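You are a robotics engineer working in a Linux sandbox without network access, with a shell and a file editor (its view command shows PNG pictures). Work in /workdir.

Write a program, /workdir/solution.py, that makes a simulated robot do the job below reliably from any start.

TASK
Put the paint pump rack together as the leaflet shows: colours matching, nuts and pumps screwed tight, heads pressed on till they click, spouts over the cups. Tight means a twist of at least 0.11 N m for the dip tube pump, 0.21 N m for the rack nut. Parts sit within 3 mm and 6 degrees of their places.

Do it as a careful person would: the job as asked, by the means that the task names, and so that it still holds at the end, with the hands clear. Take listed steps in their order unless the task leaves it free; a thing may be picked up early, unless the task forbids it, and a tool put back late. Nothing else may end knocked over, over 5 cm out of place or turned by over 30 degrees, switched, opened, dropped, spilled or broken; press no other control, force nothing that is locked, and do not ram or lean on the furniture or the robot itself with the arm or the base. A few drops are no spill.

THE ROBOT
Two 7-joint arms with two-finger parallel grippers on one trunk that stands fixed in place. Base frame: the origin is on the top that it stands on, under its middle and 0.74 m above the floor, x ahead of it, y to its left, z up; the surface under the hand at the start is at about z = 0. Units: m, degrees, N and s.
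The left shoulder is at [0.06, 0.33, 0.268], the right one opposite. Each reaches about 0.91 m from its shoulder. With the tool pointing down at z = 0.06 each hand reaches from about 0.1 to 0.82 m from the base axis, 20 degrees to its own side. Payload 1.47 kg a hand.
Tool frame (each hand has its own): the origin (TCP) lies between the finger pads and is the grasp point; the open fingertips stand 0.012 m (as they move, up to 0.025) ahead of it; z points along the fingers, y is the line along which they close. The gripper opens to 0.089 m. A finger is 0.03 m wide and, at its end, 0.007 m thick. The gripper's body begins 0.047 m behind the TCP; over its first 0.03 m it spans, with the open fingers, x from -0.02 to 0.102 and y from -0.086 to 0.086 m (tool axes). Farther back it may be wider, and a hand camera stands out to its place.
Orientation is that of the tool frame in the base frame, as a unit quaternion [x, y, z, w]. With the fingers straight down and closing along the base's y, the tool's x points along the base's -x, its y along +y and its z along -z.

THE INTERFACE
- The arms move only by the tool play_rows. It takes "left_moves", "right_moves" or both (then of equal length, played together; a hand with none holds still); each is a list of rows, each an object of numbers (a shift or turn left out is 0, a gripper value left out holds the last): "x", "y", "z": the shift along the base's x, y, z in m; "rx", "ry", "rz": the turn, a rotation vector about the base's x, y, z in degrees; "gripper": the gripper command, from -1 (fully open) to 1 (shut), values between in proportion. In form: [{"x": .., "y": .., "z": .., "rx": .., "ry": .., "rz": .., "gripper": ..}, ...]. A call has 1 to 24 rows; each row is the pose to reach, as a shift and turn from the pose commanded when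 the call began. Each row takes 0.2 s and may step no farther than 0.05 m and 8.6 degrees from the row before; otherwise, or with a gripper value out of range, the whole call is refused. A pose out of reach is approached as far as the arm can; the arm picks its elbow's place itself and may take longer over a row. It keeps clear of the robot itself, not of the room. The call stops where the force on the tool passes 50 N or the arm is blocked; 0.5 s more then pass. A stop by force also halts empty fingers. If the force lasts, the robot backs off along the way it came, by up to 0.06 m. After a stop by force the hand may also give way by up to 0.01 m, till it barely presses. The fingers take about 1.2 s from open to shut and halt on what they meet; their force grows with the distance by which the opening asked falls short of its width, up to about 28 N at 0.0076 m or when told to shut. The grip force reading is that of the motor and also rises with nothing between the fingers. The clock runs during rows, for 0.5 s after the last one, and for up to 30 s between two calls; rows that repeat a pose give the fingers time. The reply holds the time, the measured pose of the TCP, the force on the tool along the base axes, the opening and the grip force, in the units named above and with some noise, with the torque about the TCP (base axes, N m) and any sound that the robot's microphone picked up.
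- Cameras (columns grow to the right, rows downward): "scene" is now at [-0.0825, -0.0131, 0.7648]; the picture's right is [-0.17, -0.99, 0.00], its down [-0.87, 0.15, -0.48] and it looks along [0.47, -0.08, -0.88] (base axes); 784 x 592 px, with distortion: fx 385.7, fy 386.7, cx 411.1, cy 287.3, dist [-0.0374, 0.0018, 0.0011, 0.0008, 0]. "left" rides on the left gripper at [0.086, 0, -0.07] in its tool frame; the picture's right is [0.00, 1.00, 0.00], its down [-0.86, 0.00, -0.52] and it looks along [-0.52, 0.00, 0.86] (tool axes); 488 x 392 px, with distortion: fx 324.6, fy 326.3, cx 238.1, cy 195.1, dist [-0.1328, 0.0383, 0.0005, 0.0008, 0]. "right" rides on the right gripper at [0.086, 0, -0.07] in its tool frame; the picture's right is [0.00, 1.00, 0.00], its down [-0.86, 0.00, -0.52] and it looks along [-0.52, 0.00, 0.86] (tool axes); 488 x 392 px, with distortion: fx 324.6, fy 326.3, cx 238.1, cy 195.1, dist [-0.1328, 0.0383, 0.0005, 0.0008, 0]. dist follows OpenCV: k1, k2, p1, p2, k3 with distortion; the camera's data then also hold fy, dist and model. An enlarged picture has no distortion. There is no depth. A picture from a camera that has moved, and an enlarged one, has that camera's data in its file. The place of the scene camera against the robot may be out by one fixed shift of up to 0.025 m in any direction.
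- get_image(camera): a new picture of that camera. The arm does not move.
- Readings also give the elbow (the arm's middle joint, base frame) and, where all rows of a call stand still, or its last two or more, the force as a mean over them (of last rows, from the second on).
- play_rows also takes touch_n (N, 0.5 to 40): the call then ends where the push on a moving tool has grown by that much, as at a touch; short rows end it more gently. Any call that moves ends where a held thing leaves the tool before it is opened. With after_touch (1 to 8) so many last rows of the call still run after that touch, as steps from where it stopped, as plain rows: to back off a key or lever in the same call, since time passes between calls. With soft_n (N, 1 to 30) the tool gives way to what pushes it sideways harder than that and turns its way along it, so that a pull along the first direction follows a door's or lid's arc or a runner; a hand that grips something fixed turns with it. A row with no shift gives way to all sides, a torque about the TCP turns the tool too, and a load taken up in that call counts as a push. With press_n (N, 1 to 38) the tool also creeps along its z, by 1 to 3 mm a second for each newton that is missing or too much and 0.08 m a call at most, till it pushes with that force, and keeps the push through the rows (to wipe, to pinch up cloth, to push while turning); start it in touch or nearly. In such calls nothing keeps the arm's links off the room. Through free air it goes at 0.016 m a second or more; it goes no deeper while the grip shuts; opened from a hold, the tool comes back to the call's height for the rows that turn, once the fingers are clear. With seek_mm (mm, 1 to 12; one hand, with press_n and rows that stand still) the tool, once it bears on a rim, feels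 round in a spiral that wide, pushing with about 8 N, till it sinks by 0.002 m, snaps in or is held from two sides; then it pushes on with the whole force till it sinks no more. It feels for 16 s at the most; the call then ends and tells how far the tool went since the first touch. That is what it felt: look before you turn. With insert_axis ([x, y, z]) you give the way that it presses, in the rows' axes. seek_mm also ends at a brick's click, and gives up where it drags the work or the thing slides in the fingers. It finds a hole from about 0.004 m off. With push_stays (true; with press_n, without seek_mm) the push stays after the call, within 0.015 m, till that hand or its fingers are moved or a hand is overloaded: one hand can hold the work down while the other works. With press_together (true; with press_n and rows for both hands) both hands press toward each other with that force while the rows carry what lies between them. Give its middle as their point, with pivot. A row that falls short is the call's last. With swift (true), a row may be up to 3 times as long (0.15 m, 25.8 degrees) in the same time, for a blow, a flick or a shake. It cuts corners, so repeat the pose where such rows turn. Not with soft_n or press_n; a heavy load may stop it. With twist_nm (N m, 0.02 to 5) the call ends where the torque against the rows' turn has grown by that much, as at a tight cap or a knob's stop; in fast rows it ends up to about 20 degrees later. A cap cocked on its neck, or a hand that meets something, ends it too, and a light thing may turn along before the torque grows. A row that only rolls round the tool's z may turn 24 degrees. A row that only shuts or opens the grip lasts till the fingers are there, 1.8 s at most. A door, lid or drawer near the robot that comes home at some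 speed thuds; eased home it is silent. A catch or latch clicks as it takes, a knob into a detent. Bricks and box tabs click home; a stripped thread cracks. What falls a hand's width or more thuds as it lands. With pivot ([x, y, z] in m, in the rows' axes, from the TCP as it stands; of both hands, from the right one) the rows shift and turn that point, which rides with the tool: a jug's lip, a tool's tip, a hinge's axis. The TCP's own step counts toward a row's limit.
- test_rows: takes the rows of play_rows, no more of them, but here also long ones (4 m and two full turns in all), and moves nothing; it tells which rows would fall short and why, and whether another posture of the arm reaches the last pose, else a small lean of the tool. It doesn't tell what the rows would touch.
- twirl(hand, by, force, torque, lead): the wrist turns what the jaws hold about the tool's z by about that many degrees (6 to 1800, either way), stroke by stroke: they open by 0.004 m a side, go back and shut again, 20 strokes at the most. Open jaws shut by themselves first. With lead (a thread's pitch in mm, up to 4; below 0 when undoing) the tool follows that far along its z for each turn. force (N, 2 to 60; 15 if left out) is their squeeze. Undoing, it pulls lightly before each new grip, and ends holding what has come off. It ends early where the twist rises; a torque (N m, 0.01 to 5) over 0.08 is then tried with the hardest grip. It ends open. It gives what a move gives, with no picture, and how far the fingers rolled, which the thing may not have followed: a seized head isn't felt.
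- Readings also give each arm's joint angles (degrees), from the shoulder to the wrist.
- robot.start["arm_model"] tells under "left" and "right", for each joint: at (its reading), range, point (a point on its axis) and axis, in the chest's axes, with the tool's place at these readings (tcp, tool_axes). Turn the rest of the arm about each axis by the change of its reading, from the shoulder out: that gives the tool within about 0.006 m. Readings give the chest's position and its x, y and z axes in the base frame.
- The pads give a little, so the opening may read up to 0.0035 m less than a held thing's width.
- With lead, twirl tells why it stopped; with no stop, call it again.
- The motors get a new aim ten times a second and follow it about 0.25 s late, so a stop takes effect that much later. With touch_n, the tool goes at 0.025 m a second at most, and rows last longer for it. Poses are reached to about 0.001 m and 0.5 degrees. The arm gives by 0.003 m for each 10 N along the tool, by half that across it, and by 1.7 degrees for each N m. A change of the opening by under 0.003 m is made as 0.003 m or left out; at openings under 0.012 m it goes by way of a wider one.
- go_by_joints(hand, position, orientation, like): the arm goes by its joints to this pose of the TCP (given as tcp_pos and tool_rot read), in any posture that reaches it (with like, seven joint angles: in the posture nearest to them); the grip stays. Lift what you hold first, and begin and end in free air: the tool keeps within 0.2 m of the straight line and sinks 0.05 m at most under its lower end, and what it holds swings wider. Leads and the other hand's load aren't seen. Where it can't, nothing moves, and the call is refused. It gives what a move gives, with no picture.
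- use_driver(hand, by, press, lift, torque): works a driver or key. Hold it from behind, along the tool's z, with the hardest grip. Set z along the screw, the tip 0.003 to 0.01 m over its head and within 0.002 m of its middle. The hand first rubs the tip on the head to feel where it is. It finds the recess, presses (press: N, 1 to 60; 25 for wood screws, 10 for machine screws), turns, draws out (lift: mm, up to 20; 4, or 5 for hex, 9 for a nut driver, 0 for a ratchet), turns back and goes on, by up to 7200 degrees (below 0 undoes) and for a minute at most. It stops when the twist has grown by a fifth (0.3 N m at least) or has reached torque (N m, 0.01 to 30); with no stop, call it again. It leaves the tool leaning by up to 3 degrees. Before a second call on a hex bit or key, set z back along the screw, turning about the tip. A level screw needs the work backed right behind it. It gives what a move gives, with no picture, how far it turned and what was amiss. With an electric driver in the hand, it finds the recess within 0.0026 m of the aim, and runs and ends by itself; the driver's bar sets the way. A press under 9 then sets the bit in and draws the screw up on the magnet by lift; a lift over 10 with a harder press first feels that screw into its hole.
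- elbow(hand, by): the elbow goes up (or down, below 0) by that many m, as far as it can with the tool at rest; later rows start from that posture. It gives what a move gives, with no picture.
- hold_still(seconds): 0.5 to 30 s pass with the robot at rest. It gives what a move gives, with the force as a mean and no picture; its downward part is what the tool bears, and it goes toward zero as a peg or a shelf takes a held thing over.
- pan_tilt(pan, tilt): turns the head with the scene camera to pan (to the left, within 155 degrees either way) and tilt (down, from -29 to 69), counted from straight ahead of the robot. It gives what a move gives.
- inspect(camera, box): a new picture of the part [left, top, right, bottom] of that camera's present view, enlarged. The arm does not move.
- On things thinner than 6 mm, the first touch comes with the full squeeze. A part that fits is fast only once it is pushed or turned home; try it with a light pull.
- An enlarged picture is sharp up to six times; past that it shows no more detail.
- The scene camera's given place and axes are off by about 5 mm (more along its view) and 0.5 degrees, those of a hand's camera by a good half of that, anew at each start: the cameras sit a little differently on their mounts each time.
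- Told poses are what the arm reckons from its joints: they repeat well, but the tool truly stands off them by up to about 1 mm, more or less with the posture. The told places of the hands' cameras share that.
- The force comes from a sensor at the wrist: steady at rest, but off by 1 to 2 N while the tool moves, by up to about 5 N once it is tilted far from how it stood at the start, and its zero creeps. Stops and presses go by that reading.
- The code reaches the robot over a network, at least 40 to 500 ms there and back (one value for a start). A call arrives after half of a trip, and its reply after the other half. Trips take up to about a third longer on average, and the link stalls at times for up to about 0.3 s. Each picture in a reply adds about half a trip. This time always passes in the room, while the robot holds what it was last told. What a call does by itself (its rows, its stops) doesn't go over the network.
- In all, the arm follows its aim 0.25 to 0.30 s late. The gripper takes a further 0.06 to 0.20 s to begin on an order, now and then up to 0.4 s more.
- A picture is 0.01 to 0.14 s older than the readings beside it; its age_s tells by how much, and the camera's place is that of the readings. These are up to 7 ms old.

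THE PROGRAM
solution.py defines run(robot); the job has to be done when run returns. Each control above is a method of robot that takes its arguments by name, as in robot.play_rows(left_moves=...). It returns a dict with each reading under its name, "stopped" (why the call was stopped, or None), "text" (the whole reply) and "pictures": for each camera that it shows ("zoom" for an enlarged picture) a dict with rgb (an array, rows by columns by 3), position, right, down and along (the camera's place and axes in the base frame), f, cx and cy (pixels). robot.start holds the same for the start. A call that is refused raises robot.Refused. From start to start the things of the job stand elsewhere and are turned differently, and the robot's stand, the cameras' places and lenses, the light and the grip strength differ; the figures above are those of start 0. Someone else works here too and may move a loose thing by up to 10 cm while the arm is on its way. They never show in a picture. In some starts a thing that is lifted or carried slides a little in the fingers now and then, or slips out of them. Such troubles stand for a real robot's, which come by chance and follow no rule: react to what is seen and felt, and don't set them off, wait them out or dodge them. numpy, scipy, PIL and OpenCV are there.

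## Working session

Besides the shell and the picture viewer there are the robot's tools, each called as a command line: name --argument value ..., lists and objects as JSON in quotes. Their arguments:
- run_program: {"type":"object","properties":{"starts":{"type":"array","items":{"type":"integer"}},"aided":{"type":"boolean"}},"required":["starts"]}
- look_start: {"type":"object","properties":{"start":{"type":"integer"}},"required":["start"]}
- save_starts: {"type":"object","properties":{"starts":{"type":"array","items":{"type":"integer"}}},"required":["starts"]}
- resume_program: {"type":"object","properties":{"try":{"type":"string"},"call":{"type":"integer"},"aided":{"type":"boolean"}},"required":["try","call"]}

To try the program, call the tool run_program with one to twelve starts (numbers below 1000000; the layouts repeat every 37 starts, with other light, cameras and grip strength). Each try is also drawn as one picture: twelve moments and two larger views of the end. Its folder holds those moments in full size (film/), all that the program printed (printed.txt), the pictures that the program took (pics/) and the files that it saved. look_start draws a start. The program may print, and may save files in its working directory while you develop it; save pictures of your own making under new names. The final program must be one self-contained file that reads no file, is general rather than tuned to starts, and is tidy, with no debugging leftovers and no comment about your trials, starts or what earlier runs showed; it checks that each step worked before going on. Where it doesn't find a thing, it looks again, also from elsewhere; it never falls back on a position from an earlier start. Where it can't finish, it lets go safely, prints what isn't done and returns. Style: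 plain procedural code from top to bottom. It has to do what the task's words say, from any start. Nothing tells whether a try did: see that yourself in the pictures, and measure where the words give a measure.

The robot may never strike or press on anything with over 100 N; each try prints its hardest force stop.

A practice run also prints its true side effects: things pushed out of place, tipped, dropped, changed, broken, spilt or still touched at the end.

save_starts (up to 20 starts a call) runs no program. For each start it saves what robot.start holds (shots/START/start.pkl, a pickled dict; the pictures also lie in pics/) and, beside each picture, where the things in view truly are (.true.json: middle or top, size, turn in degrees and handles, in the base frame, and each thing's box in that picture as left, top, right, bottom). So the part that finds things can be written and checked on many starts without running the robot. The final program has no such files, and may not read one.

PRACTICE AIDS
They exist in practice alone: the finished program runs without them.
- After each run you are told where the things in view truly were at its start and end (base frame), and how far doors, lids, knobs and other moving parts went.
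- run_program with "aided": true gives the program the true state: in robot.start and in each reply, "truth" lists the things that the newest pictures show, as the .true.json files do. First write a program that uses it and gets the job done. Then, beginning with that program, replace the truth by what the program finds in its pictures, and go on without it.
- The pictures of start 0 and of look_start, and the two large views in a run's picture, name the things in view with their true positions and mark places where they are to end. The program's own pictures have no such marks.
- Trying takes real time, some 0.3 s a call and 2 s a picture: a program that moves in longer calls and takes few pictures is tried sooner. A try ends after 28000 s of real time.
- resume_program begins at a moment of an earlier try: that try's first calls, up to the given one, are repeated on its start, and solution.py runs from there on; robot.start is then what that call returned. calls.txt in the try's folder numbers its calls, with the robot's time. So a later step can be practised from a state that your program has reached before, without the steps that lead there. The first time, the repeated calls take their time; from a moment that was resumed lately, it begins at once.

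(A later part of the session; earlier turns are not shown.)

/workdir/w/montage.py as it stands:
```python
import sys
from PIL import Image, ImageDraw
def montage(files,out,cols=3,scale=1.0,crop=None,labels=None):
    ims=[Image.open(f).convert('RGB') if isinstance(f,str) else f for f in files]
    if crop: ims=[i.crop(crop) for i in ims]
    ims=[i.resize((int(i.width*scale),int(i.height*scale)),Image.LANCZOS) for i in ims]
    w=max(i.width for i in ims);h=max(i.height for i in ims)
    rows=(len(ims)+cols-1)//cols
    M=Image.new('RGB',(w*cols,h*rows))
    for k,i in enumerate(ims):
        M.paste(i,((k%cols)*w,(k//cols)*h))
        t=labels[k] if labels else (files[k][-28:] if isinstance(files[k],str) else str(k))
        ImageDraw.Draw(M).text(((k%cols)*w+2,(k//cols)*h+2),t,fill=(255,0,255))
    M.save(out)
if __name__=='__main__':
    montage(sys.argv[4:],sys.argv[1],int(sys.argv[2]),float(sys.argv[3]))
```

```bash
cd /workdir; grep -ho '{"name": "drying stand[^}]*}' shots/*/pics/000_scene.true.json | head -3;  grep -ho '{"name": "leaflet[^}]*}' shots/*/pics/*.true.json | head -8
cat > solution.py <<'E'
import numpy as np, os, sys, time, pickle
from scipy.spatial.transform import Rotation as Rot
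def run(robot):
    print(os.getcwd(), os.path.exists('/workdir/w/montage.py'), [m for m in dir(robot) if not m.startswith('_')])
    S={'r':robot.start}
    def down(yaw):
        return (Rot.from_euler('z',yaw,degrees=True)*Rot.from_quat([0,1,0,0]))
    def go(hand,p,R,like=None):
        t=time.time()
        kw={} if like is None else {'like':like}
        try:
            r=robot.go_by_joints(hand=hand,position=list(map(float,p)),orientation=list(map(float,R.as_quat())),**kw)
            print('GO',hand,p,time.time()-t, r['time'],r[hand+'_tcp_pos'],r[hand+'_joint angles'],r['text'].split('time:')[0])
            S['r']=r
        except robot.Refused as e:
            print('refused',e)
    def pic(c):
        t=time.time(); r=robot.get_image(camera=c); print('pic',time.time()-t)
    def zoom(c,b):
        t=time.time(); r=robot.inspect(camera=c,box=b); print('zoom',time.time()-t,r['pictures']['zoom']['rgb'].shape)
    go('right',[0.33,-0.52,0.35],down(0))
    go('left',[0.42,0.0,0.2],down(0)); pic('left')
    zoom('left',[122,98,366,294])
    r=robot.play_rows(left_moves=[{'gripper':0.}]); print(r['text'],r['pictures'].keys()); pic('left')
    r=robot.play_rows(left_moves=[{'gripper':1}]); print(r['text']); pic('left')
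    r=robot.play_rows(left_moves=[{'gripper':-1}]); print(r['time'])
    r=robot.test_rows(left_moves=[{'rz':90},{'rz':170},{'y':-0.6}]); print(r)
    go('left',[0.38,0.0,0.2],down(180)); pic('left')
    go('left',[0.3,0.1,0.35],Rot.from_matrix(np.array([[0,0,1],[-1,0,0],[0,-1,0]]).T)); pic('scene');pic('left')
    go('right',[0.3,-0.1,0.35],Rot.from_matrix(np.array([[0,0,1],[1,0,0],[0,1,0]]).T)); pic('scene');pic('left');pic('right')
E
```

```text
{"name": "drying stand", "centre": [0.424, -0.215, 0.054], "size": [0.22, 0.08, 0.107], "yaw": -90.0, "tilt": 0, "foot_top_z": [0.0, 0.107], "box": [525, 251, 667, 336]}
{"name": "drying stand", "centre": [0.387, -0.403, 0.054], "size": [0.22, 0.08, 0.107], "yaw": -90.0, "tilt": 0, "foot_top_z": [0.0, 0.107], "box": [500, 176, 620, 242]}
{"name": "drying stand", "centre": [0.413, -0.05, 0.054], "size": [0.22, 0.08, 0.107], "yaw": -93.0, "tilt": 0, "foot_top_z": [0.0, 0.107], "box": [485, 212, 619, 309]}
{"name": "leaflet", "centre": [0.607, 0.155, 0.133], "size": [0.42, 0.193, 0.265], "yaw": -86.0, "tilt": 0, "foot_top_z": [0.0, 0.265], "box": [-20, 158, 330, 408]}
{"name": "leaflet", "centre": [0.607, 0.155, 0.133], "size": [0.42, 0.193, 0.265], "yaw": -86.0, "tilt": 0, "foot_top_z": [0.0, 0.265], "box": [446, 99, 497, 236]}
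{"name": "leaflet", "centre": [0.607, 0.155, 0.133], "size": [0.42, 0.193, 0.265], "yaw": -86.0, "tilt": 0, "foot_top_z": [0.0, 0.265], "box": [309, 82, 507, 233]}
{"name": "leaflet", "centre": [0.61, 0.04, 0.133], "size": [0.42, 0.193, 0.265], "yaw": -90.0, "tilt": 0, "foot_top_z": [0.0, 0.265], "box": [-20, 151, 411, 404]}
{"name": "leaflet", "centre": [0.61, 0.04, 0.133], "size": [0.42, 0.193, 0.265], "yaw": -90.0, "tilt": 0, "foot_top_z": [0.0, 0.265], "box": [392, -14, 497, 157]}
{"name": "leaflet", "centre": [0.61, 0.04, 0.133], "size": [0.42, 0.193, 0.265], "yaw": -90.0, "tilt": 0, "foot_top_z": [0.0, 0.265], "box": [264, 92, 465, 234]}
{"name": "leaflet", "centre": [0.638, 0.146, 0.133], "size": [0.42, 0.193, 0.265], "yaw": -90.0, "tilt": 0, "foot_top_z": [0.0, 0.265], "box": [-20, 179, 164, 408]}
{"name": "leaflet", "centre": [0.638, 0.146, 0.133], "size": [0.42, 0.193, 0.265], "yaw": -90.0, "tilt": 0, "foot_top_z": [0.0, 0.265], "box": [186, 145, 497, 409]}
```

run_program --starts '[0]'

```text
start 0: the program ran to its end; ended at 26 s after 19 calls; force stops 0; side effects: none; picture: runs/004_start0/film.png
truly, at the start (base frame, m): pump rack base middle [0.39, -0.05, 0.066], turned -90.0 degrees; square bottle middle [0.382, 0.174, 0.061], turned -170.0 degrees; drip cup middle [0.138, 0.184, 0.02], turned 9.0 degrees; square bottle middle [0.151, -0.047, 0.061], turned -59.0 degrees; drip cup middle [0.504, 0.182, 0.02], turned 179.0 degrees; square bottle middle [0.291, 0.241, 0.061], turned 158.0 degrees; drip cup middle [0.513, 0.262, 0.02], turned -99.0 degrees; neck plate middle [0.28, 0.021, 0.004], turned -89.0 degrees; dip tube pump middle [0.424, -0.52, 0.019], turned -20.0 degrees; pump head middle [0.586, -0.402,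 0.014], turned 90.0 degrees; dip tube pump middle [0.517, -0.302, 0.019], turned -168.0 degrees; pump head middle [0.193, -0.264, 0.014], turned 53.0 degrees; dip tube pump middle [0.312, -0.299, 0.015], turned -53.0 degrees; pump head middle [0.17, -0.362, 0.014], turned -21.0 degrees; rack nut middle [0.131, 0.244, 0.01], turned 92.0 degrees; rack nut middle [0.506, -0.159, 0.01], turned 161.0 degrees
truly, at the end (base frame, m): pump rack base middle [0.39, -0.05, 0.066], turned -90.0 degrees; square bottle middle [0.382, 0.174, 0.061], turned -170.0 degrees; drip cup middle [0.138, 0.184, 0.02], turned 9.0 degrees; square bottle middle [0.151, -0.047, 0.061], turned -59.0 degrees; drip cup middle [0.504, 0.182, 0.02], turned 179.0 degrees; square bottle middle [0.291, 0.241, 0.061], turned 158.0 degrees; drip cup middle [0.513, 0.262, 0.02], turned -99.0 degrees; neck plate middle [0.28, 0.021, 0.004], turned -89.0 degrees; dip tube pump middle [0.424, -0.52, 0.019], turned -20.0 degrees; pump head middle [0.586, -0.402, 0.014], turned 90.0 degrees; dip tube pump middle [0.517, -0.302, 0.019], turned -168.0 degrees; pump head middle [0.193, -0.264, 0.014], turned 53.0 degrees; dip tube pump middle [0.312, -0.299, 0.015], turned -53.0 degrees; pump head middle [0.17, -0.362, 0.014], turned -21.0 degrees; rack nut middle [0.131, 0.244, 0.01], turned 92.0 degrees; rack nut middle [0.506, -0.159, 0.01], turned 161.0 degrees
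6]
left_torque: [-0.01, -0.02, -0.01]
left_width: 0.0448
left_gripper_force: 0.1
left_joint angles: [40.7, 5.1, 1.9, 115.6, -0.4, 59.3, -137.1]
left_elbow: [0.1182, 0.2769, 0.5549]
right_tcp_pos: [0.3313, -0.519, 0.3497]
right_tool_rot: [-0.002, 1.0, 0.001, 0.001]
right_force: [0.0, -0.2, 0.0]
right_mean force: [0.1, -0.16, -0.01]
right_torque: [0.03, 0.0, 0.01]
right_width: 0.0888
right_gripper_force: 0.1
right_joint angles: [57.3, -66.2, -45.7, 118.8, -44.6, 111.3, -165.2]
right_elbow: [-0.0452, -0.5629, 0.4201]
left joints allow a turn about the tool's z of: [40.0, -310.0]
chest position: [-0.0001, -0.0002, 0.268]
chest axes: [[1.0, 0.0, 0.0], [0.0, 1.0, 0.0], [0.0, 0.0, 1.0]]
head pan, tilt: [-9.6, 61.4] dict_keys([])
pic 1.0576081275939941
time: 8.0
left_tcp_pos: [0.4198, 0.0001, 0.1998]
left_tool_rot: [0.0, 1.0, 0.002, 0.001]
left_force: [-0.1, 0.0, 0.0]
left_mean force: [-0.01, 0.04, -0.03]
left_torque: [-0.01, -0.01, -0.01]
left_width: 0.0
left_gripper_force: 21.0
left_joint angles: [40.7, 5.2, 1.9, 115.6, -0.4, 59.3, -137.1]
left_elbow: [0.1182, 0.2769, 0.5549]
right_tcp_pos: [0.3313, -0.519, 0.3497]
right_tool_rot: [-0.002, 1.0, 0.001, 0.001]
right_force: [0.1, -0.2, -0.1]
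right_mean force: [0.1, -0.17, -0.03]
right_torque: [0.04, 0.0, 0.01]
right_width: 0.0888
right_gripper_force: 0.0
right_joint angles: [57.3, -66.2, -45.7, 118.8, -44.6, 111.3, -165.2]
right_elbow: [-0.0452, -0.5629, 0.4201]
left joints allow a turn about the tool's z of: [40.0, -310.0]
chest position: [-0.0001, -0.0002, 0.268]
chest axes: [[1.0, 0.0, 0.0], [0.0, 1.0, 0.0], [0.0, 0.0, 1.0]]
head pan, tilt: [-9.6, 61.4]
pic 0.49059176445007324
10.6
{'stopped': None, 'text': 'left hand would fall short: row 3 (row 3: the arm is stretched; short by 0.33 m and 93.0 degrees; no clear posture reaches the last pose from here)', 'left hand would fall short': 'row 3 (row 3: the arm is stretched; short by 0.33 m and 93.0 degrees; no clear posture reaches the last pose from here)', 'pictures': {}}
GO left [0.38, 0.0, 0.2] 2.514244318008423 15.4 [0.3799, 0.0003, 0.1998] [43.0, -0.1, 2.8, 121.9, 0.2, 58.3, 45.6] 
pic 0.8563539981842041
GO left [0.3, 0.1, 0.35] 2.652831554412842 20.1 [0.2998, 0.0996, 0.3501] [29.8, -46.3, -28.2, 165.5, 78.3, 71.1, -122.5] 
pic 0.998039960861206
pic 0.8469696044921875
GO right [0.3, -0.1, 0.35] 2.330357551574707 24.9 [0.2998, -0.0997, 0.3497] [46.0, -55.1, -40.5, 166.2, 71.0, 57.3, -119.0] 
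pic 1.1231234073638916
pic 0.7787566184997559
pic 0.5861155986785889
```

```bash
cd /workdir; head -8 runs/004_start0/printed.txt | cut -c1-600; ls runs/004_start0/pics/*.png | xargs -n1 basename | tr '\n' ' '; P=runs/004_start0/pics; python3 w/montage.py w/m.png 3 1.2 $(ls $P/*left.png | tail -n +2 ) $(ls $P/*right.png | tail -1); python3 w/montage.py w/m2.png 2 1 $P/*zoom.png $(ls $P/*scene.png | tail -1)
```

```text
/workdir/runs/004_start0 True ['Refused', 'start']
GO right [0.33, -0.52, 0.35] 1.284546136856079 2.2 [0.3304, -0.5184, 0.3497] [57.2, -66.3, -45.5, 118.9, -44.6, 111.4, -165.1] 
GO left [0.42, 0.0, 0.2] 0.7578999996185303 3.5 [0.4202, -0.0001, 0.2004] [40.7, 5.3, 1.9, 115.3, -0.4, 59.7, -137.2] 
pic 0.5818257331848145
zoom 0.5092339515686035 (392, 488, 3)
time: 6.0
left_tcp_pos: [0.4198, 0.0001, 0.1999]
left_tool_rot: [0.0, 1.0, 0.002, 0.001]
000_left.png 000_right.png 000_scene.png 003_left.png 004_zoom.png 007_left.png 009_left.png 014_left.png 016_scene.png 017_left.png 019_scene.png 020_left.png 021_right.png 
```

View /workdir/w/m.png

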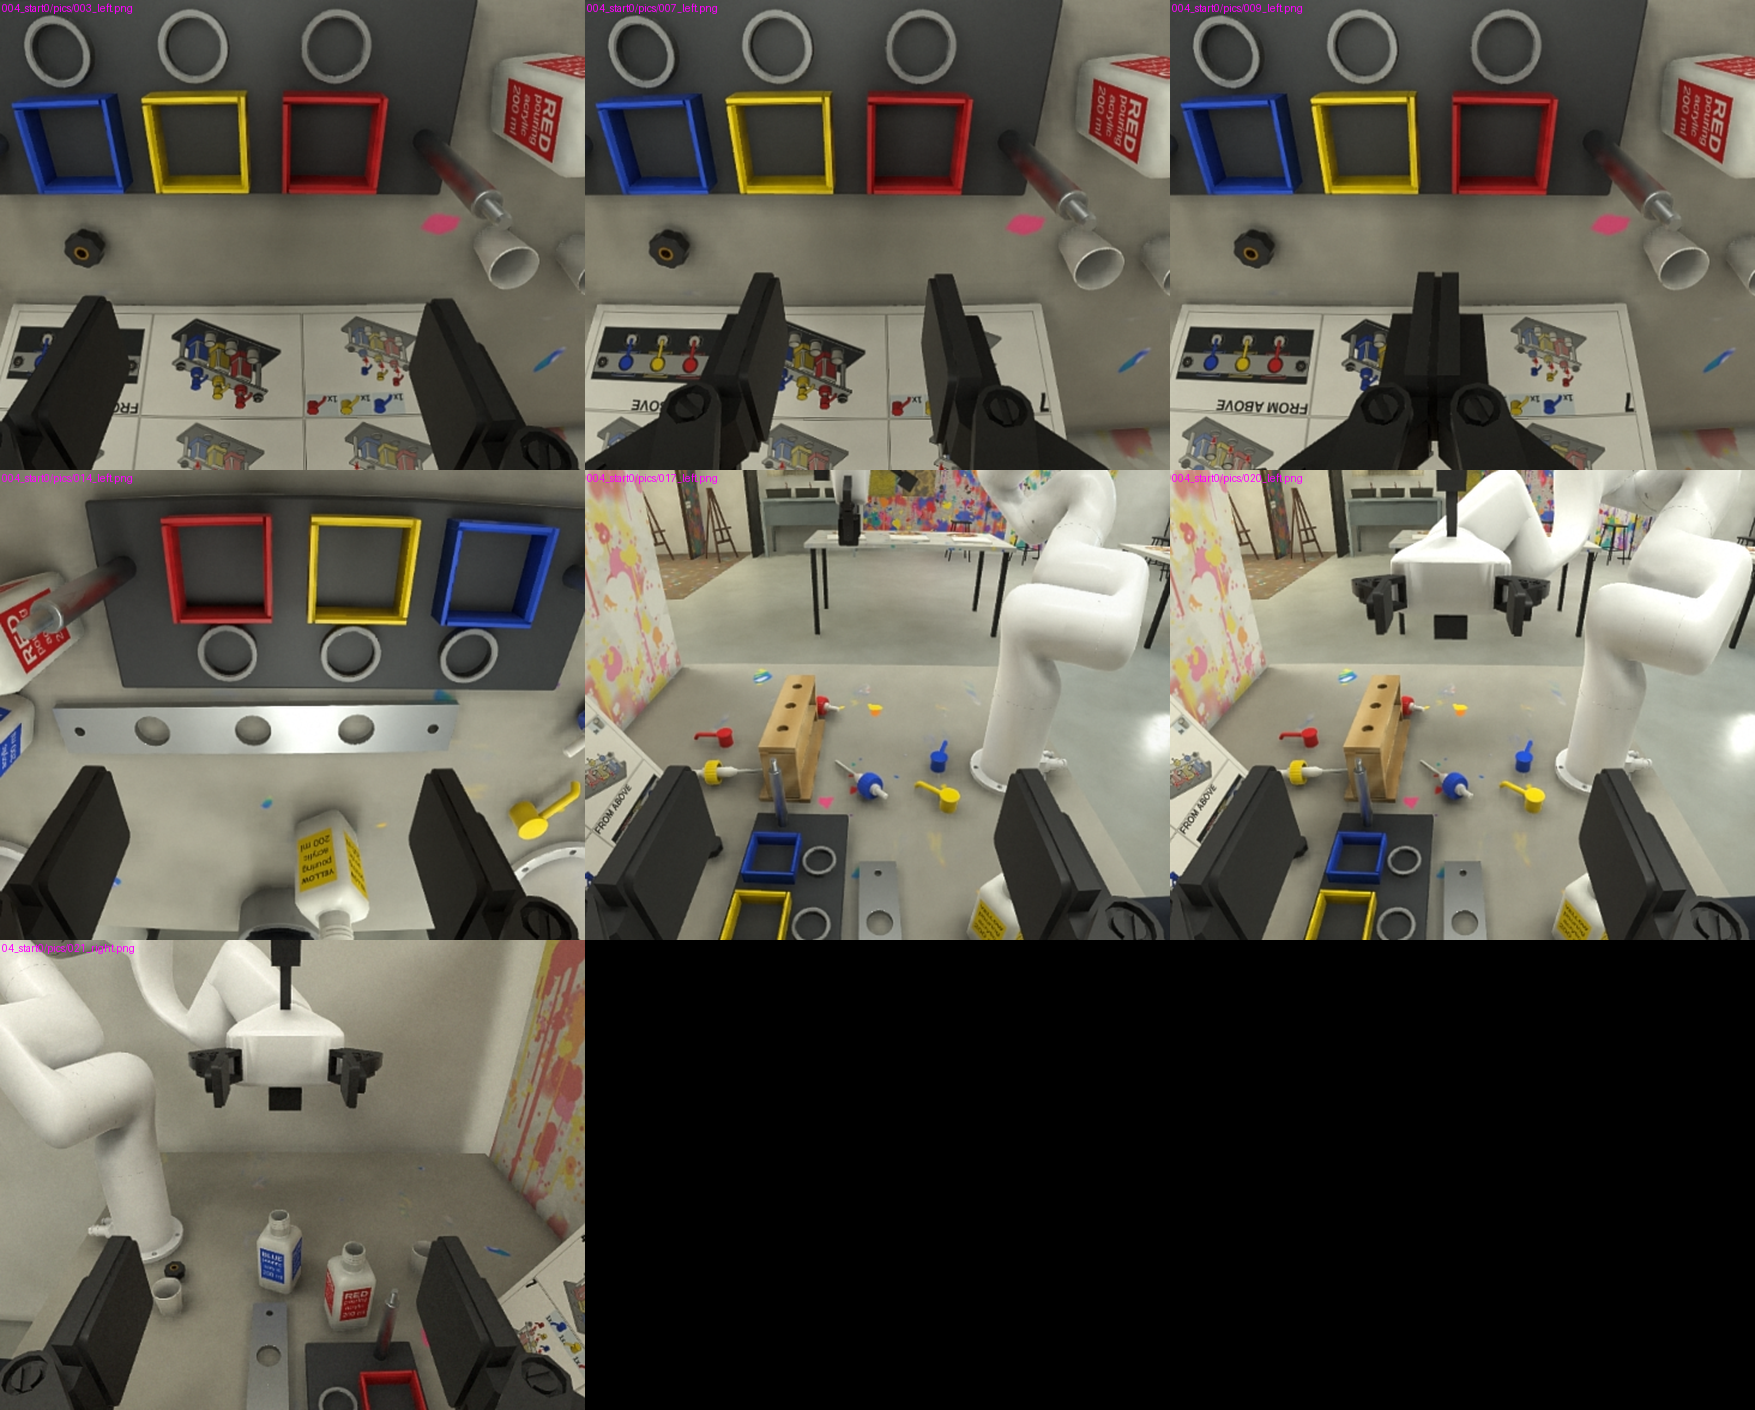

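View /workdir/w/m2.png

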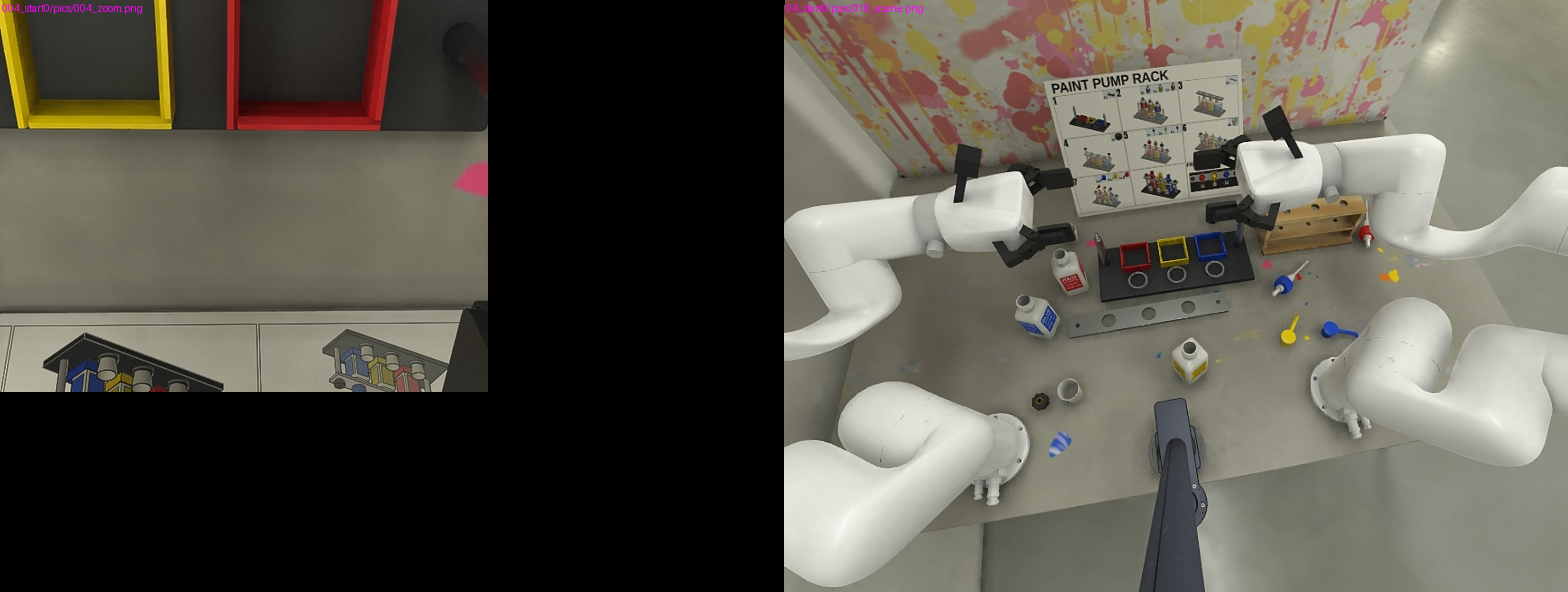

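```bash
cd /workdir; cat > w/dev.py <<'E'
import numpy as np, pickle, time, json, cv2
from scipy.spatial.transform import Rotation as Rot
A=np.array
S={}
def init(robot):
    S['robot']=robot; S['r']=robot.start; S['n']=0; S['pics']=[]
    S['model']=robot.start.get('arm_model') or pickle.load(open('/workdir/shots/0/start.pkl','rb'))['arm_model']
def call(name,**kw):
    r=getattr(S['robot'],name)(**kw)
    if 'left_tcp_pos' in r: S['r']=r
    return r
def extra(r):
    skip=('time','left_tcp','left_tool','left_force','left_torque','left_width','left_gripper','left_joint','left_elbow','left_mean','chest','head pan','left joints allow','truth')
    skip=skip+tuple(s.replace('left','right') for s in skip)
    return ' | '.join(l for l in r['text'].split('\n') if not l.startswith(skip))
def show(tag,h,r=None):
    r=r or S['r']
    print(tag,'t',r['time'],'p',r[h+'_tcp_pos'],'F',r[h+'_force'],'T',r[h+'_torque'],'w',r[h+'_width'],'g',r[h+'_gripper_force'],'stop:',r['stopped'],extra(r))
def pose(h):
    r=S['r']; return A(r[h+'_tcp_pos']),Rot.from_quat(r[h+'_tool_rot']).as_matrix()
def rz(d): return Rot.from_euler('z',d,degrees=True).as_matrix()
def ry(d): return Rot.from_euler('y',d,degrees=True).as_matrix()
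def rx(d): return Rot.from_euler('x',d,degrees=True).as_matrix()
def down(yaw=0,lean=0): return rz(yaw)@ry(180+lean)
def fk(h,q):
    m=S['model'][h]; R=np.eye(3); t=A([0,0,0.268]); P=[];X=[]
    for i in range(7):
        p=A(m['point'][i]);a=A(m['axis'][i]);a=a/np.linalg.norm(a)
        P.append(R@p+t);X.append(R@a)
        Q=Rot.from_rotvec(a*np.radians(q[i]-m['at'][i])).as_matrix()
        t=t+R@(p-Q@p);R=R@Q
    return R@A(m['tcp'])+t,R@A(m['tool_axes']).T,A(P),A(X)
def ik(h,p,R,q0):
    q=A(q0,float); lim=A(S['model'][h]['range'])
    for it in range(100):
        t,Q,P,X=fk(h,q)
        e=np.r_[p-t,0.3*Rot.from_matrix(R@Q.T).as_rotvec()]
        J=np.r_[np.cross(X,t-P).T,0.3*X.T]
        Ji=J.T@np.linalg.inv(J@J.T+1e-4*np.eye(6))
        pull=-np.radians(q)*A([0,0,1,0,0.3,0,0])*0.3*(it<60)
        d=np.degrees(Ji@e+(np.eye(7)-Ji@J)@pull)
        q=np.clip(q+d*min(1,20/np.abs(d).max()),lim[:,0]+5,lim[:,1]-5)
    return q,np.linalg.norm(e)
def best_ik(h,p,R):
    s=1 if h=='right' else -1
    az=np.degrees(np.arctan2(p[1]+s*0.33,p[0]-0.06))*s
    out=[]
    for j7 in(-120,0,120):
        q,e=ik(h,A(p),R,[az,-10,0,120,0,70,j7])
        out.append((e*1e4+abs(q[2])+0.5*abs(q[4])+0.05*abs(q[6]),q,e))
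    return min(out,key=lambda x:x[0])[1:]
def go(h,p,R,like=True):
    kw={}
    if like:
        q,e=best_ik(h,p,R); kw['like']=[float(x) for x in q]
    try:
        r=call('go_by_joints',hand=h,position=[float(x) for x in p],orientation=[float(x) for x in Rot.from_matrix(R).as_quat()],**kw)
        print('go',h,np.round(p,3),r['time'],r[h+'_tcp_pos'],r[h+'_joint angles'],np.round(kw.get('like',0)),r['stopped'],extra(r))
        return r
    except S['robot'].Refused as e:
        print('go refused',h,np.round(p,3),e)
def move(h,p=None,R=None,grip=None,step=0.03,turn=7,hold=0,**kw):
    p0,R0=pose(h)
    d=np.zeros(3) if p is None else A(p)-p0
    w=np.zeros(3) if R is None else Rot.from_matrix(R@R0.T).as_rotvec(degrees=True)
    n=int(max(1,np.ceil(np.linalg.norm(d)/step),np.ceil(np.linalg.norm(w)/turn)))
    k=min(n,24-hold)
    rows=[dict(zip(('x','y','z','rx','ry','rz'),map(float,np.r_[d,w]*(i+1)/n))) for i in range(k)]
    rows+=[dict(rows[-1]) for _ in range(hold)]
    if grip is not None: rows[0]['gripper']=float(np.clip(1-grip/0.0444,-1,1))
    r=call('play_rows',**{h+'_moves':rows},**kw)
    if k<n and not r['stopped']: return move(h,p,R,None,step,turn,hold,**kw)
    return r
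def exact(h,p,R,**kw):
    move(h,p,R,**kw); return move(h,p,R)
def rel(h,d,**kw): return move(h,pose(h)[0]+A(d),**kw)
def grip(h,w): return call('play_rows',**{h+'_moves':[{'gripper':float(np.clip(1-w/0.0444,-1,1))}]})
def proj(p,P):
    P=np.asarray(P,float)-p['position']
    x=P@p['right'];y=P@p['down'];z=P@p['along']
    x=x/z;y=y/z
    if 'dist' in p:
        k1,k2,p1,p2,k3=p['dist'];r2=x*x+y*y;f=1+k1*r2+k2*r2*r2+k3*r2**3
        x,y=x*f+2*p1*x*y+p2*(r2+2*x*x),y*f+p1*(r2+2*y*y)+2*p2*x*y
    return np.stack([p['cx']+p['f']*x,p['cy']+p.get('fy',p['f'])*y],-1)
def keep(p,cam,tag,r):
    p=dict(p);p['cam']=cam;p['tag']=tag;p['state']={k:v for k,v in S['r'].items() if k not in('pictures','text')};p['truth']=r.get('truth')
    S['pics'].append(p);S['last_'+cam]=S.get('last_'+cam) if 'dist' not in p else p
    return p
def pic(cam,tag=''):
    r=call('get_image',camera=cam); return keep(r['pictures'][cam],cam,tag,r)
def zoom(cam,P,size,tag=''):
    p=pic(cam,tag+'_full'); u=proj(p,P); d=(A(P)-p['position'])@p['along']; hw=size/2*p['f']/d
    H,Wd=p['rgb'].shape[:2]; hh=hw*H/Wd
    b=[max(0,u[0]-hw),max(0,u[1]-hh),min(Wd,u[0]+hw),min(H,u[1]+hh)]
    r=call('inspect',camera=cam,box=[int(x) for x in b]); return keep(r['pictures']['zoom'],cam,tag,r)
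CAM=A([0.086,0,-0.07]); ALONG=A([-0.5187,0,0.855])
def look(h,P,R,dist):
    return A(P)-R@(CAM+ALONG*dist)
def save(name='pics.pkl'): pickle.dump(S['pics'],open(name,'wb'))
def truth(r=None):
    r=r or call('get_image',camera='scene'); t=r['truth']
    return t['things'] if isinstance(t,dict) and 'things' in t else t
E
cat > solution.py <<'E'
import sys; sys.path.insert(0,'/workdir/w')
from dev import *
def run(robot):
    init(robot)
    print(robot.start['truth'])
    go('right',[0.3,-0.52,0.35],down(0))
    L='left'
    c=A([0.39,-0.05,0.02])
    for yaw,d in((0,0.36),(180,0.36),(90,0.40),(-90,0.40)):
        R=down(yaw,-15); go(L,look(L,c,R,d),R); pic(L,'rack')
    for y in(-0.2,-0.128,-0.05,0.028,0.1):
        R=down(0,-10); p=look(L,[0.40,y,0.02],R,0.27); go(L,p,R); pic(L,'rack')
    zoom(L,[0.42,0.1,0.12],0.06,'stud')
    R=down(0,0);go(L,[0.42,0.028,0.2],R);zoom(L,[0.42,0.028,0.02],0.1,'pocket');zoom(L,[0.36,0.028,0.02],0.07,'ring')
    for yaw in (0,180):
      for y in(-0.08,0.12):
        R=down(yaw,0); go(L,look(L,[0.28,y,0.0],R,0.34),R); pic(L,'plate')
    go(L,[0.3,0.3,0.35],down(0))
    H='right'
    for yaw,d in((0,0.34),(180,0.34),(90,0.34),(-90,0.34)):
        R=down(yaw,0); go(H,look(H,[0.42,-0.38,0.05],R,d),R); pic(H,'stand')
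    # the mast and the left arm
    R=rz(-60)@ry(180+70); go(H,[0.35,-0.25,0.35],R); pic(H,'mast')
    R=rz(-100)@ry(180+70); go(H,[0.15,-0.15,0.3],R); pic(H,'mast')
    save()
E
```

```text
(no output)
```

run_program --starts '[0]' --aided true

```text
start 0: the program ran to its end; ended at 69 s after 47 calls; force stops 0; side effects: none; picture: runs/005_start0/film.png
truly, at the start (base frame, m): pump rack base middle [0.39, -0.05, 0.066], turned -90.0 degrees; square bottle middle [0.382, 0.174, 0.061], turned -170.0 degrees; drip cup middle [0.138, 0.184, 0.02], turned 9.0 degrees; square bottle middle [0.151, -0.047, 0.061], turned -59.0 degrees; drip cup middle [0.504, 0.182, 0.02], turned 179.0 degrees; square bottle middle [0.291, 0.241, 0.061], turned 158.0 degrees; drip cup middle [0.513, 0.262, 0.02], turned -99.0 degrees; neck plate middle [0.28, 0.021, 0.004], turned -89.0 degrees; dip tube pump middle [0.424, -0.52, 0.019], turned -20.0 degrees; pump head middle [0.586, -0.402, 0.014], turned 90.0 degrees; dip tube pump middle [0.517, -0.302, 0.019], turned -168.0 degrees; pump head middle [0.193, -0.264, 0.014], turned 53.0 degrees; dip tube pump middle [0.312, -0.299, 0.015], turned -53.0 degrees; pump head middle [0.17, -0.362, 0.014], turned -21.0 degrees; rack nut middle [0.131, 0.244, 0.01], turned 92.0 degrees; rack nut middle [0.506, -0.159, 0.01], turned 161.0 degrees
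truly, at the end (base frame, m): pump rack base middle [0.39, -0.05, 0.066], turned -90.0 degrees; square bottle middle [0.382, 0.174, 0.061], turned -170.0 degrees; drip cup middle [0.138, 0.184, 0.02], turned 9.0 degrees; square bottle middle [0.151, -0.047, 0.061], turned -59.0 degrees; drip cup middle [0.504, 0.182, 0.02], turned 179.0 degrees; square bottle middle [0.291, 0.241, 0.061], turned 158.0 degrees; drip cup middle [0.513, 0.262, 0.02], turned -99.0 degrees; neck plate middle [0.28, 0.021, 0.004], turned -89.0 degrees; dip tube pump middle [0.424, -0.52, 0.019], turned -20.0 degrees; pump head middle [0.586, -0.402, 0.014], turned 90.0 degrees; dip tube pump middle [0.517, -0.302, 0.019], turned -168.0 degrees; pump head middle [0.193, -0.264, 0.014], turned 53.0 degrees; dip tube pump middle [0.312, -0.299, 0.015], turned -53.0 degrees; pump head middle [0.17, -0.362, 0.014], turned -21.0 degrees; rack nut middle [0.131, 0.244, 0.01], turned 92.0 degrees; rack nut middle [0.506, -0.159, 0.01], turned 161.0 degrees
    0.169] 22.1 [0.3185, -0.2003, 0.1692] [66.6, 23.1, 0.5, 97.7, -11.5, 55.9, -106.8] [  68.   23.   -1.   98.  -10.   56. -107.] None 
go left [ 0.319 -0.128  0.169] 23.9 [0.3183, -0.1278, 0.1688] [63.3, 11.0, 0.4, 114.9, -11.9, 50.2, -109.0] [  64.   11.   -1.  115.  -11.   50. -109.] None 
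go left [ 0.319 -0.05   0.169] 25.7 [0.3185, -0.0499, 0.1688] [59.8, -1.2, -0.8, 130.3, -12.0, 46.3, -113.0] [  59.   -1.    0.  130.  -12.   46. -113.] None 
go left [0.319 0.028 0.169] 27.4 [0.3185, 0.0283, 0.1687] [51.0, -13.5, 1.8, 143.4, -10.8, 44.4, -119.9] [  52.  -13.    1.  143.  -11.   45. -120.] None 
go left [0.319 0.1   0.169] 29.1 [0.3186, 0.1001, 0.1688] [44.1, -25.1, 1.0, 153.6, -9.4, 44.7, -128.6] [  43.  -25.    2.  153.   -9.   45. -129.] None 
go left [0.42  0.028 0.2  ] 32.1 [0.4203, 0.0279, 0.2002] [43.7, 1.8, -3.7, 119.6, 0.1, 58.7, -140.2] [  40.    2.   -0.  120.   -0.   59. -140.] None 
go left [ 0.19  -0.08   0.221] 36.2 [0.1902, -0.0802, 0.2208] [72.9, -6.9, -0.4, 125.8, -0.2, 61.1, -107.6] [  72.   -7.    0.  126.   -0.   61. -108.] None 
go left [0.19  0.12  0.221] 39.2 [0.1901, 0.1199, 0.2211] [58.8, -46.8, -0.4, 155.9, -0.5, 70.9, -121.5] [  58.  -47.   -0.  156.    0.   71. -122.] None 
go left [ 0.37  -0.08   0.221] 44.1 [0.3707, -0.08, 0.2208] [50.8, 9.0, 2.2, 107.2, -0.4, 64.0, 53.2] [ 53.   9.  -0. 107.  -0.  64.  53.] None 
go left [0.37  0.12  0.221] 46.1 [0.3703, 0.1203, 0.2208] [33.2, -17.8, 0.8, 136.3, 0.3, 61.5, 33.8] [ 34. -18.   0. 136.  -0.  61.  34.] None 
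go left [0.3  0.3  0.35] 51.5 [0.3001, 0.2992, 0.3504] [12.6, -46.1, -3.2, 134.3, -2.1, 91.7, -169.6] [  12.  -46.   -3.  134.   -2.   92. -170.] None 
go right [ 0.33  -0.38   0.271] 53.2 [0.3294, -0.3796, 0.2701] [-10.8, -41.1, 0.5, 144.9, 0.0, 76.2, 169.5] [-11. -41.   0. 145.   0.  76. 169.] None 
go right [ 0.51  -0.38   0.271] 58.0 [0.5106, -0.3796, 0.2711] [-4.6, -4.5, -1.5, 114.8, -0.3, 69.7, -6.2] [ -6.  -5.  -0. 115.   0.  70.  -6.] None 
go right [ 0.42  -0.47   0.271] 60.9 [0.4197, -0.47, 0.2707] [-21.4, -17.4, 0.1, 127.6, 0.1, 70.0, 68.6] [-21. -17.  -0. 128.   0.  70.  69.] None 
go right [ 0.42  -0.29   0.271] 65.3 [0.4198, -0.2898, 0.2712] [6.5, -22.4, 0.0, 131.8, -0.2, 70.4, -83.3] [  6. -22.   0. 132.   0.  70. -84.] None 
go right [ 0.35 -0.25  0.35] 67.9 [0.3506, -0.2505, 0.3493] [-19.1, -3.9, -1.1, 119.1, 44.0, 120.2, -137.7] [ -20.   -4.   -0.  119.   44.  120. -138.] None 
go refused right [ 0.15 -0.15  0.3 ] it found no way there; nothing moved
```

```bash
cd /workdir; head -c 700 runs/005_start0/printed.txt; cat > w/sheet.py <<'E'
import sys,pickle
from PIL import Image
sys.path.insert(0,'/workdir/w')
from montage import montage
def sheet(f,idx,out='/workdir/w/m.png',cols=4,scale=1):
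    P=pickle.load(open(f,'rb'))
    idx=idx if idx is not None else range(len(P))
    montage([Image.fromarray(P[i]['rgb']) for i in idx],out,cols,scale,labels=[f"{i} {P[i].get('tag')}" for i in idx])
if __name__=='__main__':
    P=pickle.load(open(sys.argv[1],'rb'));print([(i,p.get('tag')) for i,p in enumerate(P)])
    sheet(sys.argv[1],eval(sys.argv[2]),cols=int(sys.argv[3]),scale=float(sys.argv[4]))
E
python3 w/sheet.py runs/005_start0/pics.pkl "[0,1,2,6,10,12,14,15,17,19,20,23]" 4 1
```

```text
[{'name': 'pump rack base', 'centre': [0.39, -0.05, 0.066], 'size': [0.34, 0.132, 0.131], 'yaw': -90.0, 'tilt': 0, 'foot_top_z': [0.0, 0.131]}, {'name': 'square bottle', 'centre': [0.382, 0.174, 0.061], 'size': [0.052, 0.052, 0.122], 'yaw': -170.0, 'tilt': 0, 'foot_top_z': [0.0, 0.122]}, {'name': 'drip cup', 'centre': [0.138, 0.184, 0.02], 'size': [0.04, 0.039, 0.04], 'yaw': 9.0, 'tilt': 0, 'foot_top_z': [0.0, 0.04]}, {'name': 'square bottle', 'centre': [0.151, -0.047, 0.061], 'size': [0.052, 0.052, 0.122], 'yaw': -59.0, 'tilt': 0, 'foot_top_z': [0.0, 0.122]}, {'name': 'drip cup', 'centre': [0.504, 0.182, 0.02], 'size': [0.04, 0.039, 0.04], 'yaw': 179.0, 'tilt': 0, 'foot_top_z': [0.0, 0.04]}[(0, 'rack'), (1, 'rack'), (2, 'rack'), (3, 'rack'), (4, 'rack'), (5, 'rack'), (6, 'rack'), (7, 'rack'), (8, 'rack'), (9, 'stud_full'), (10, 'stud'), (11, 'pocket_full'), (12, 'pocket'), (13, 'ring_full'), (14, 'ring'), (15, 'plate'), (16, 'plate'), (17, 'plate'), (18, 'plate'), (19, 'stand'), (20, 'stand'), (21, 'stand'), (22, 'stand'), (23, 'mast'), (24, 'mast')]
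```

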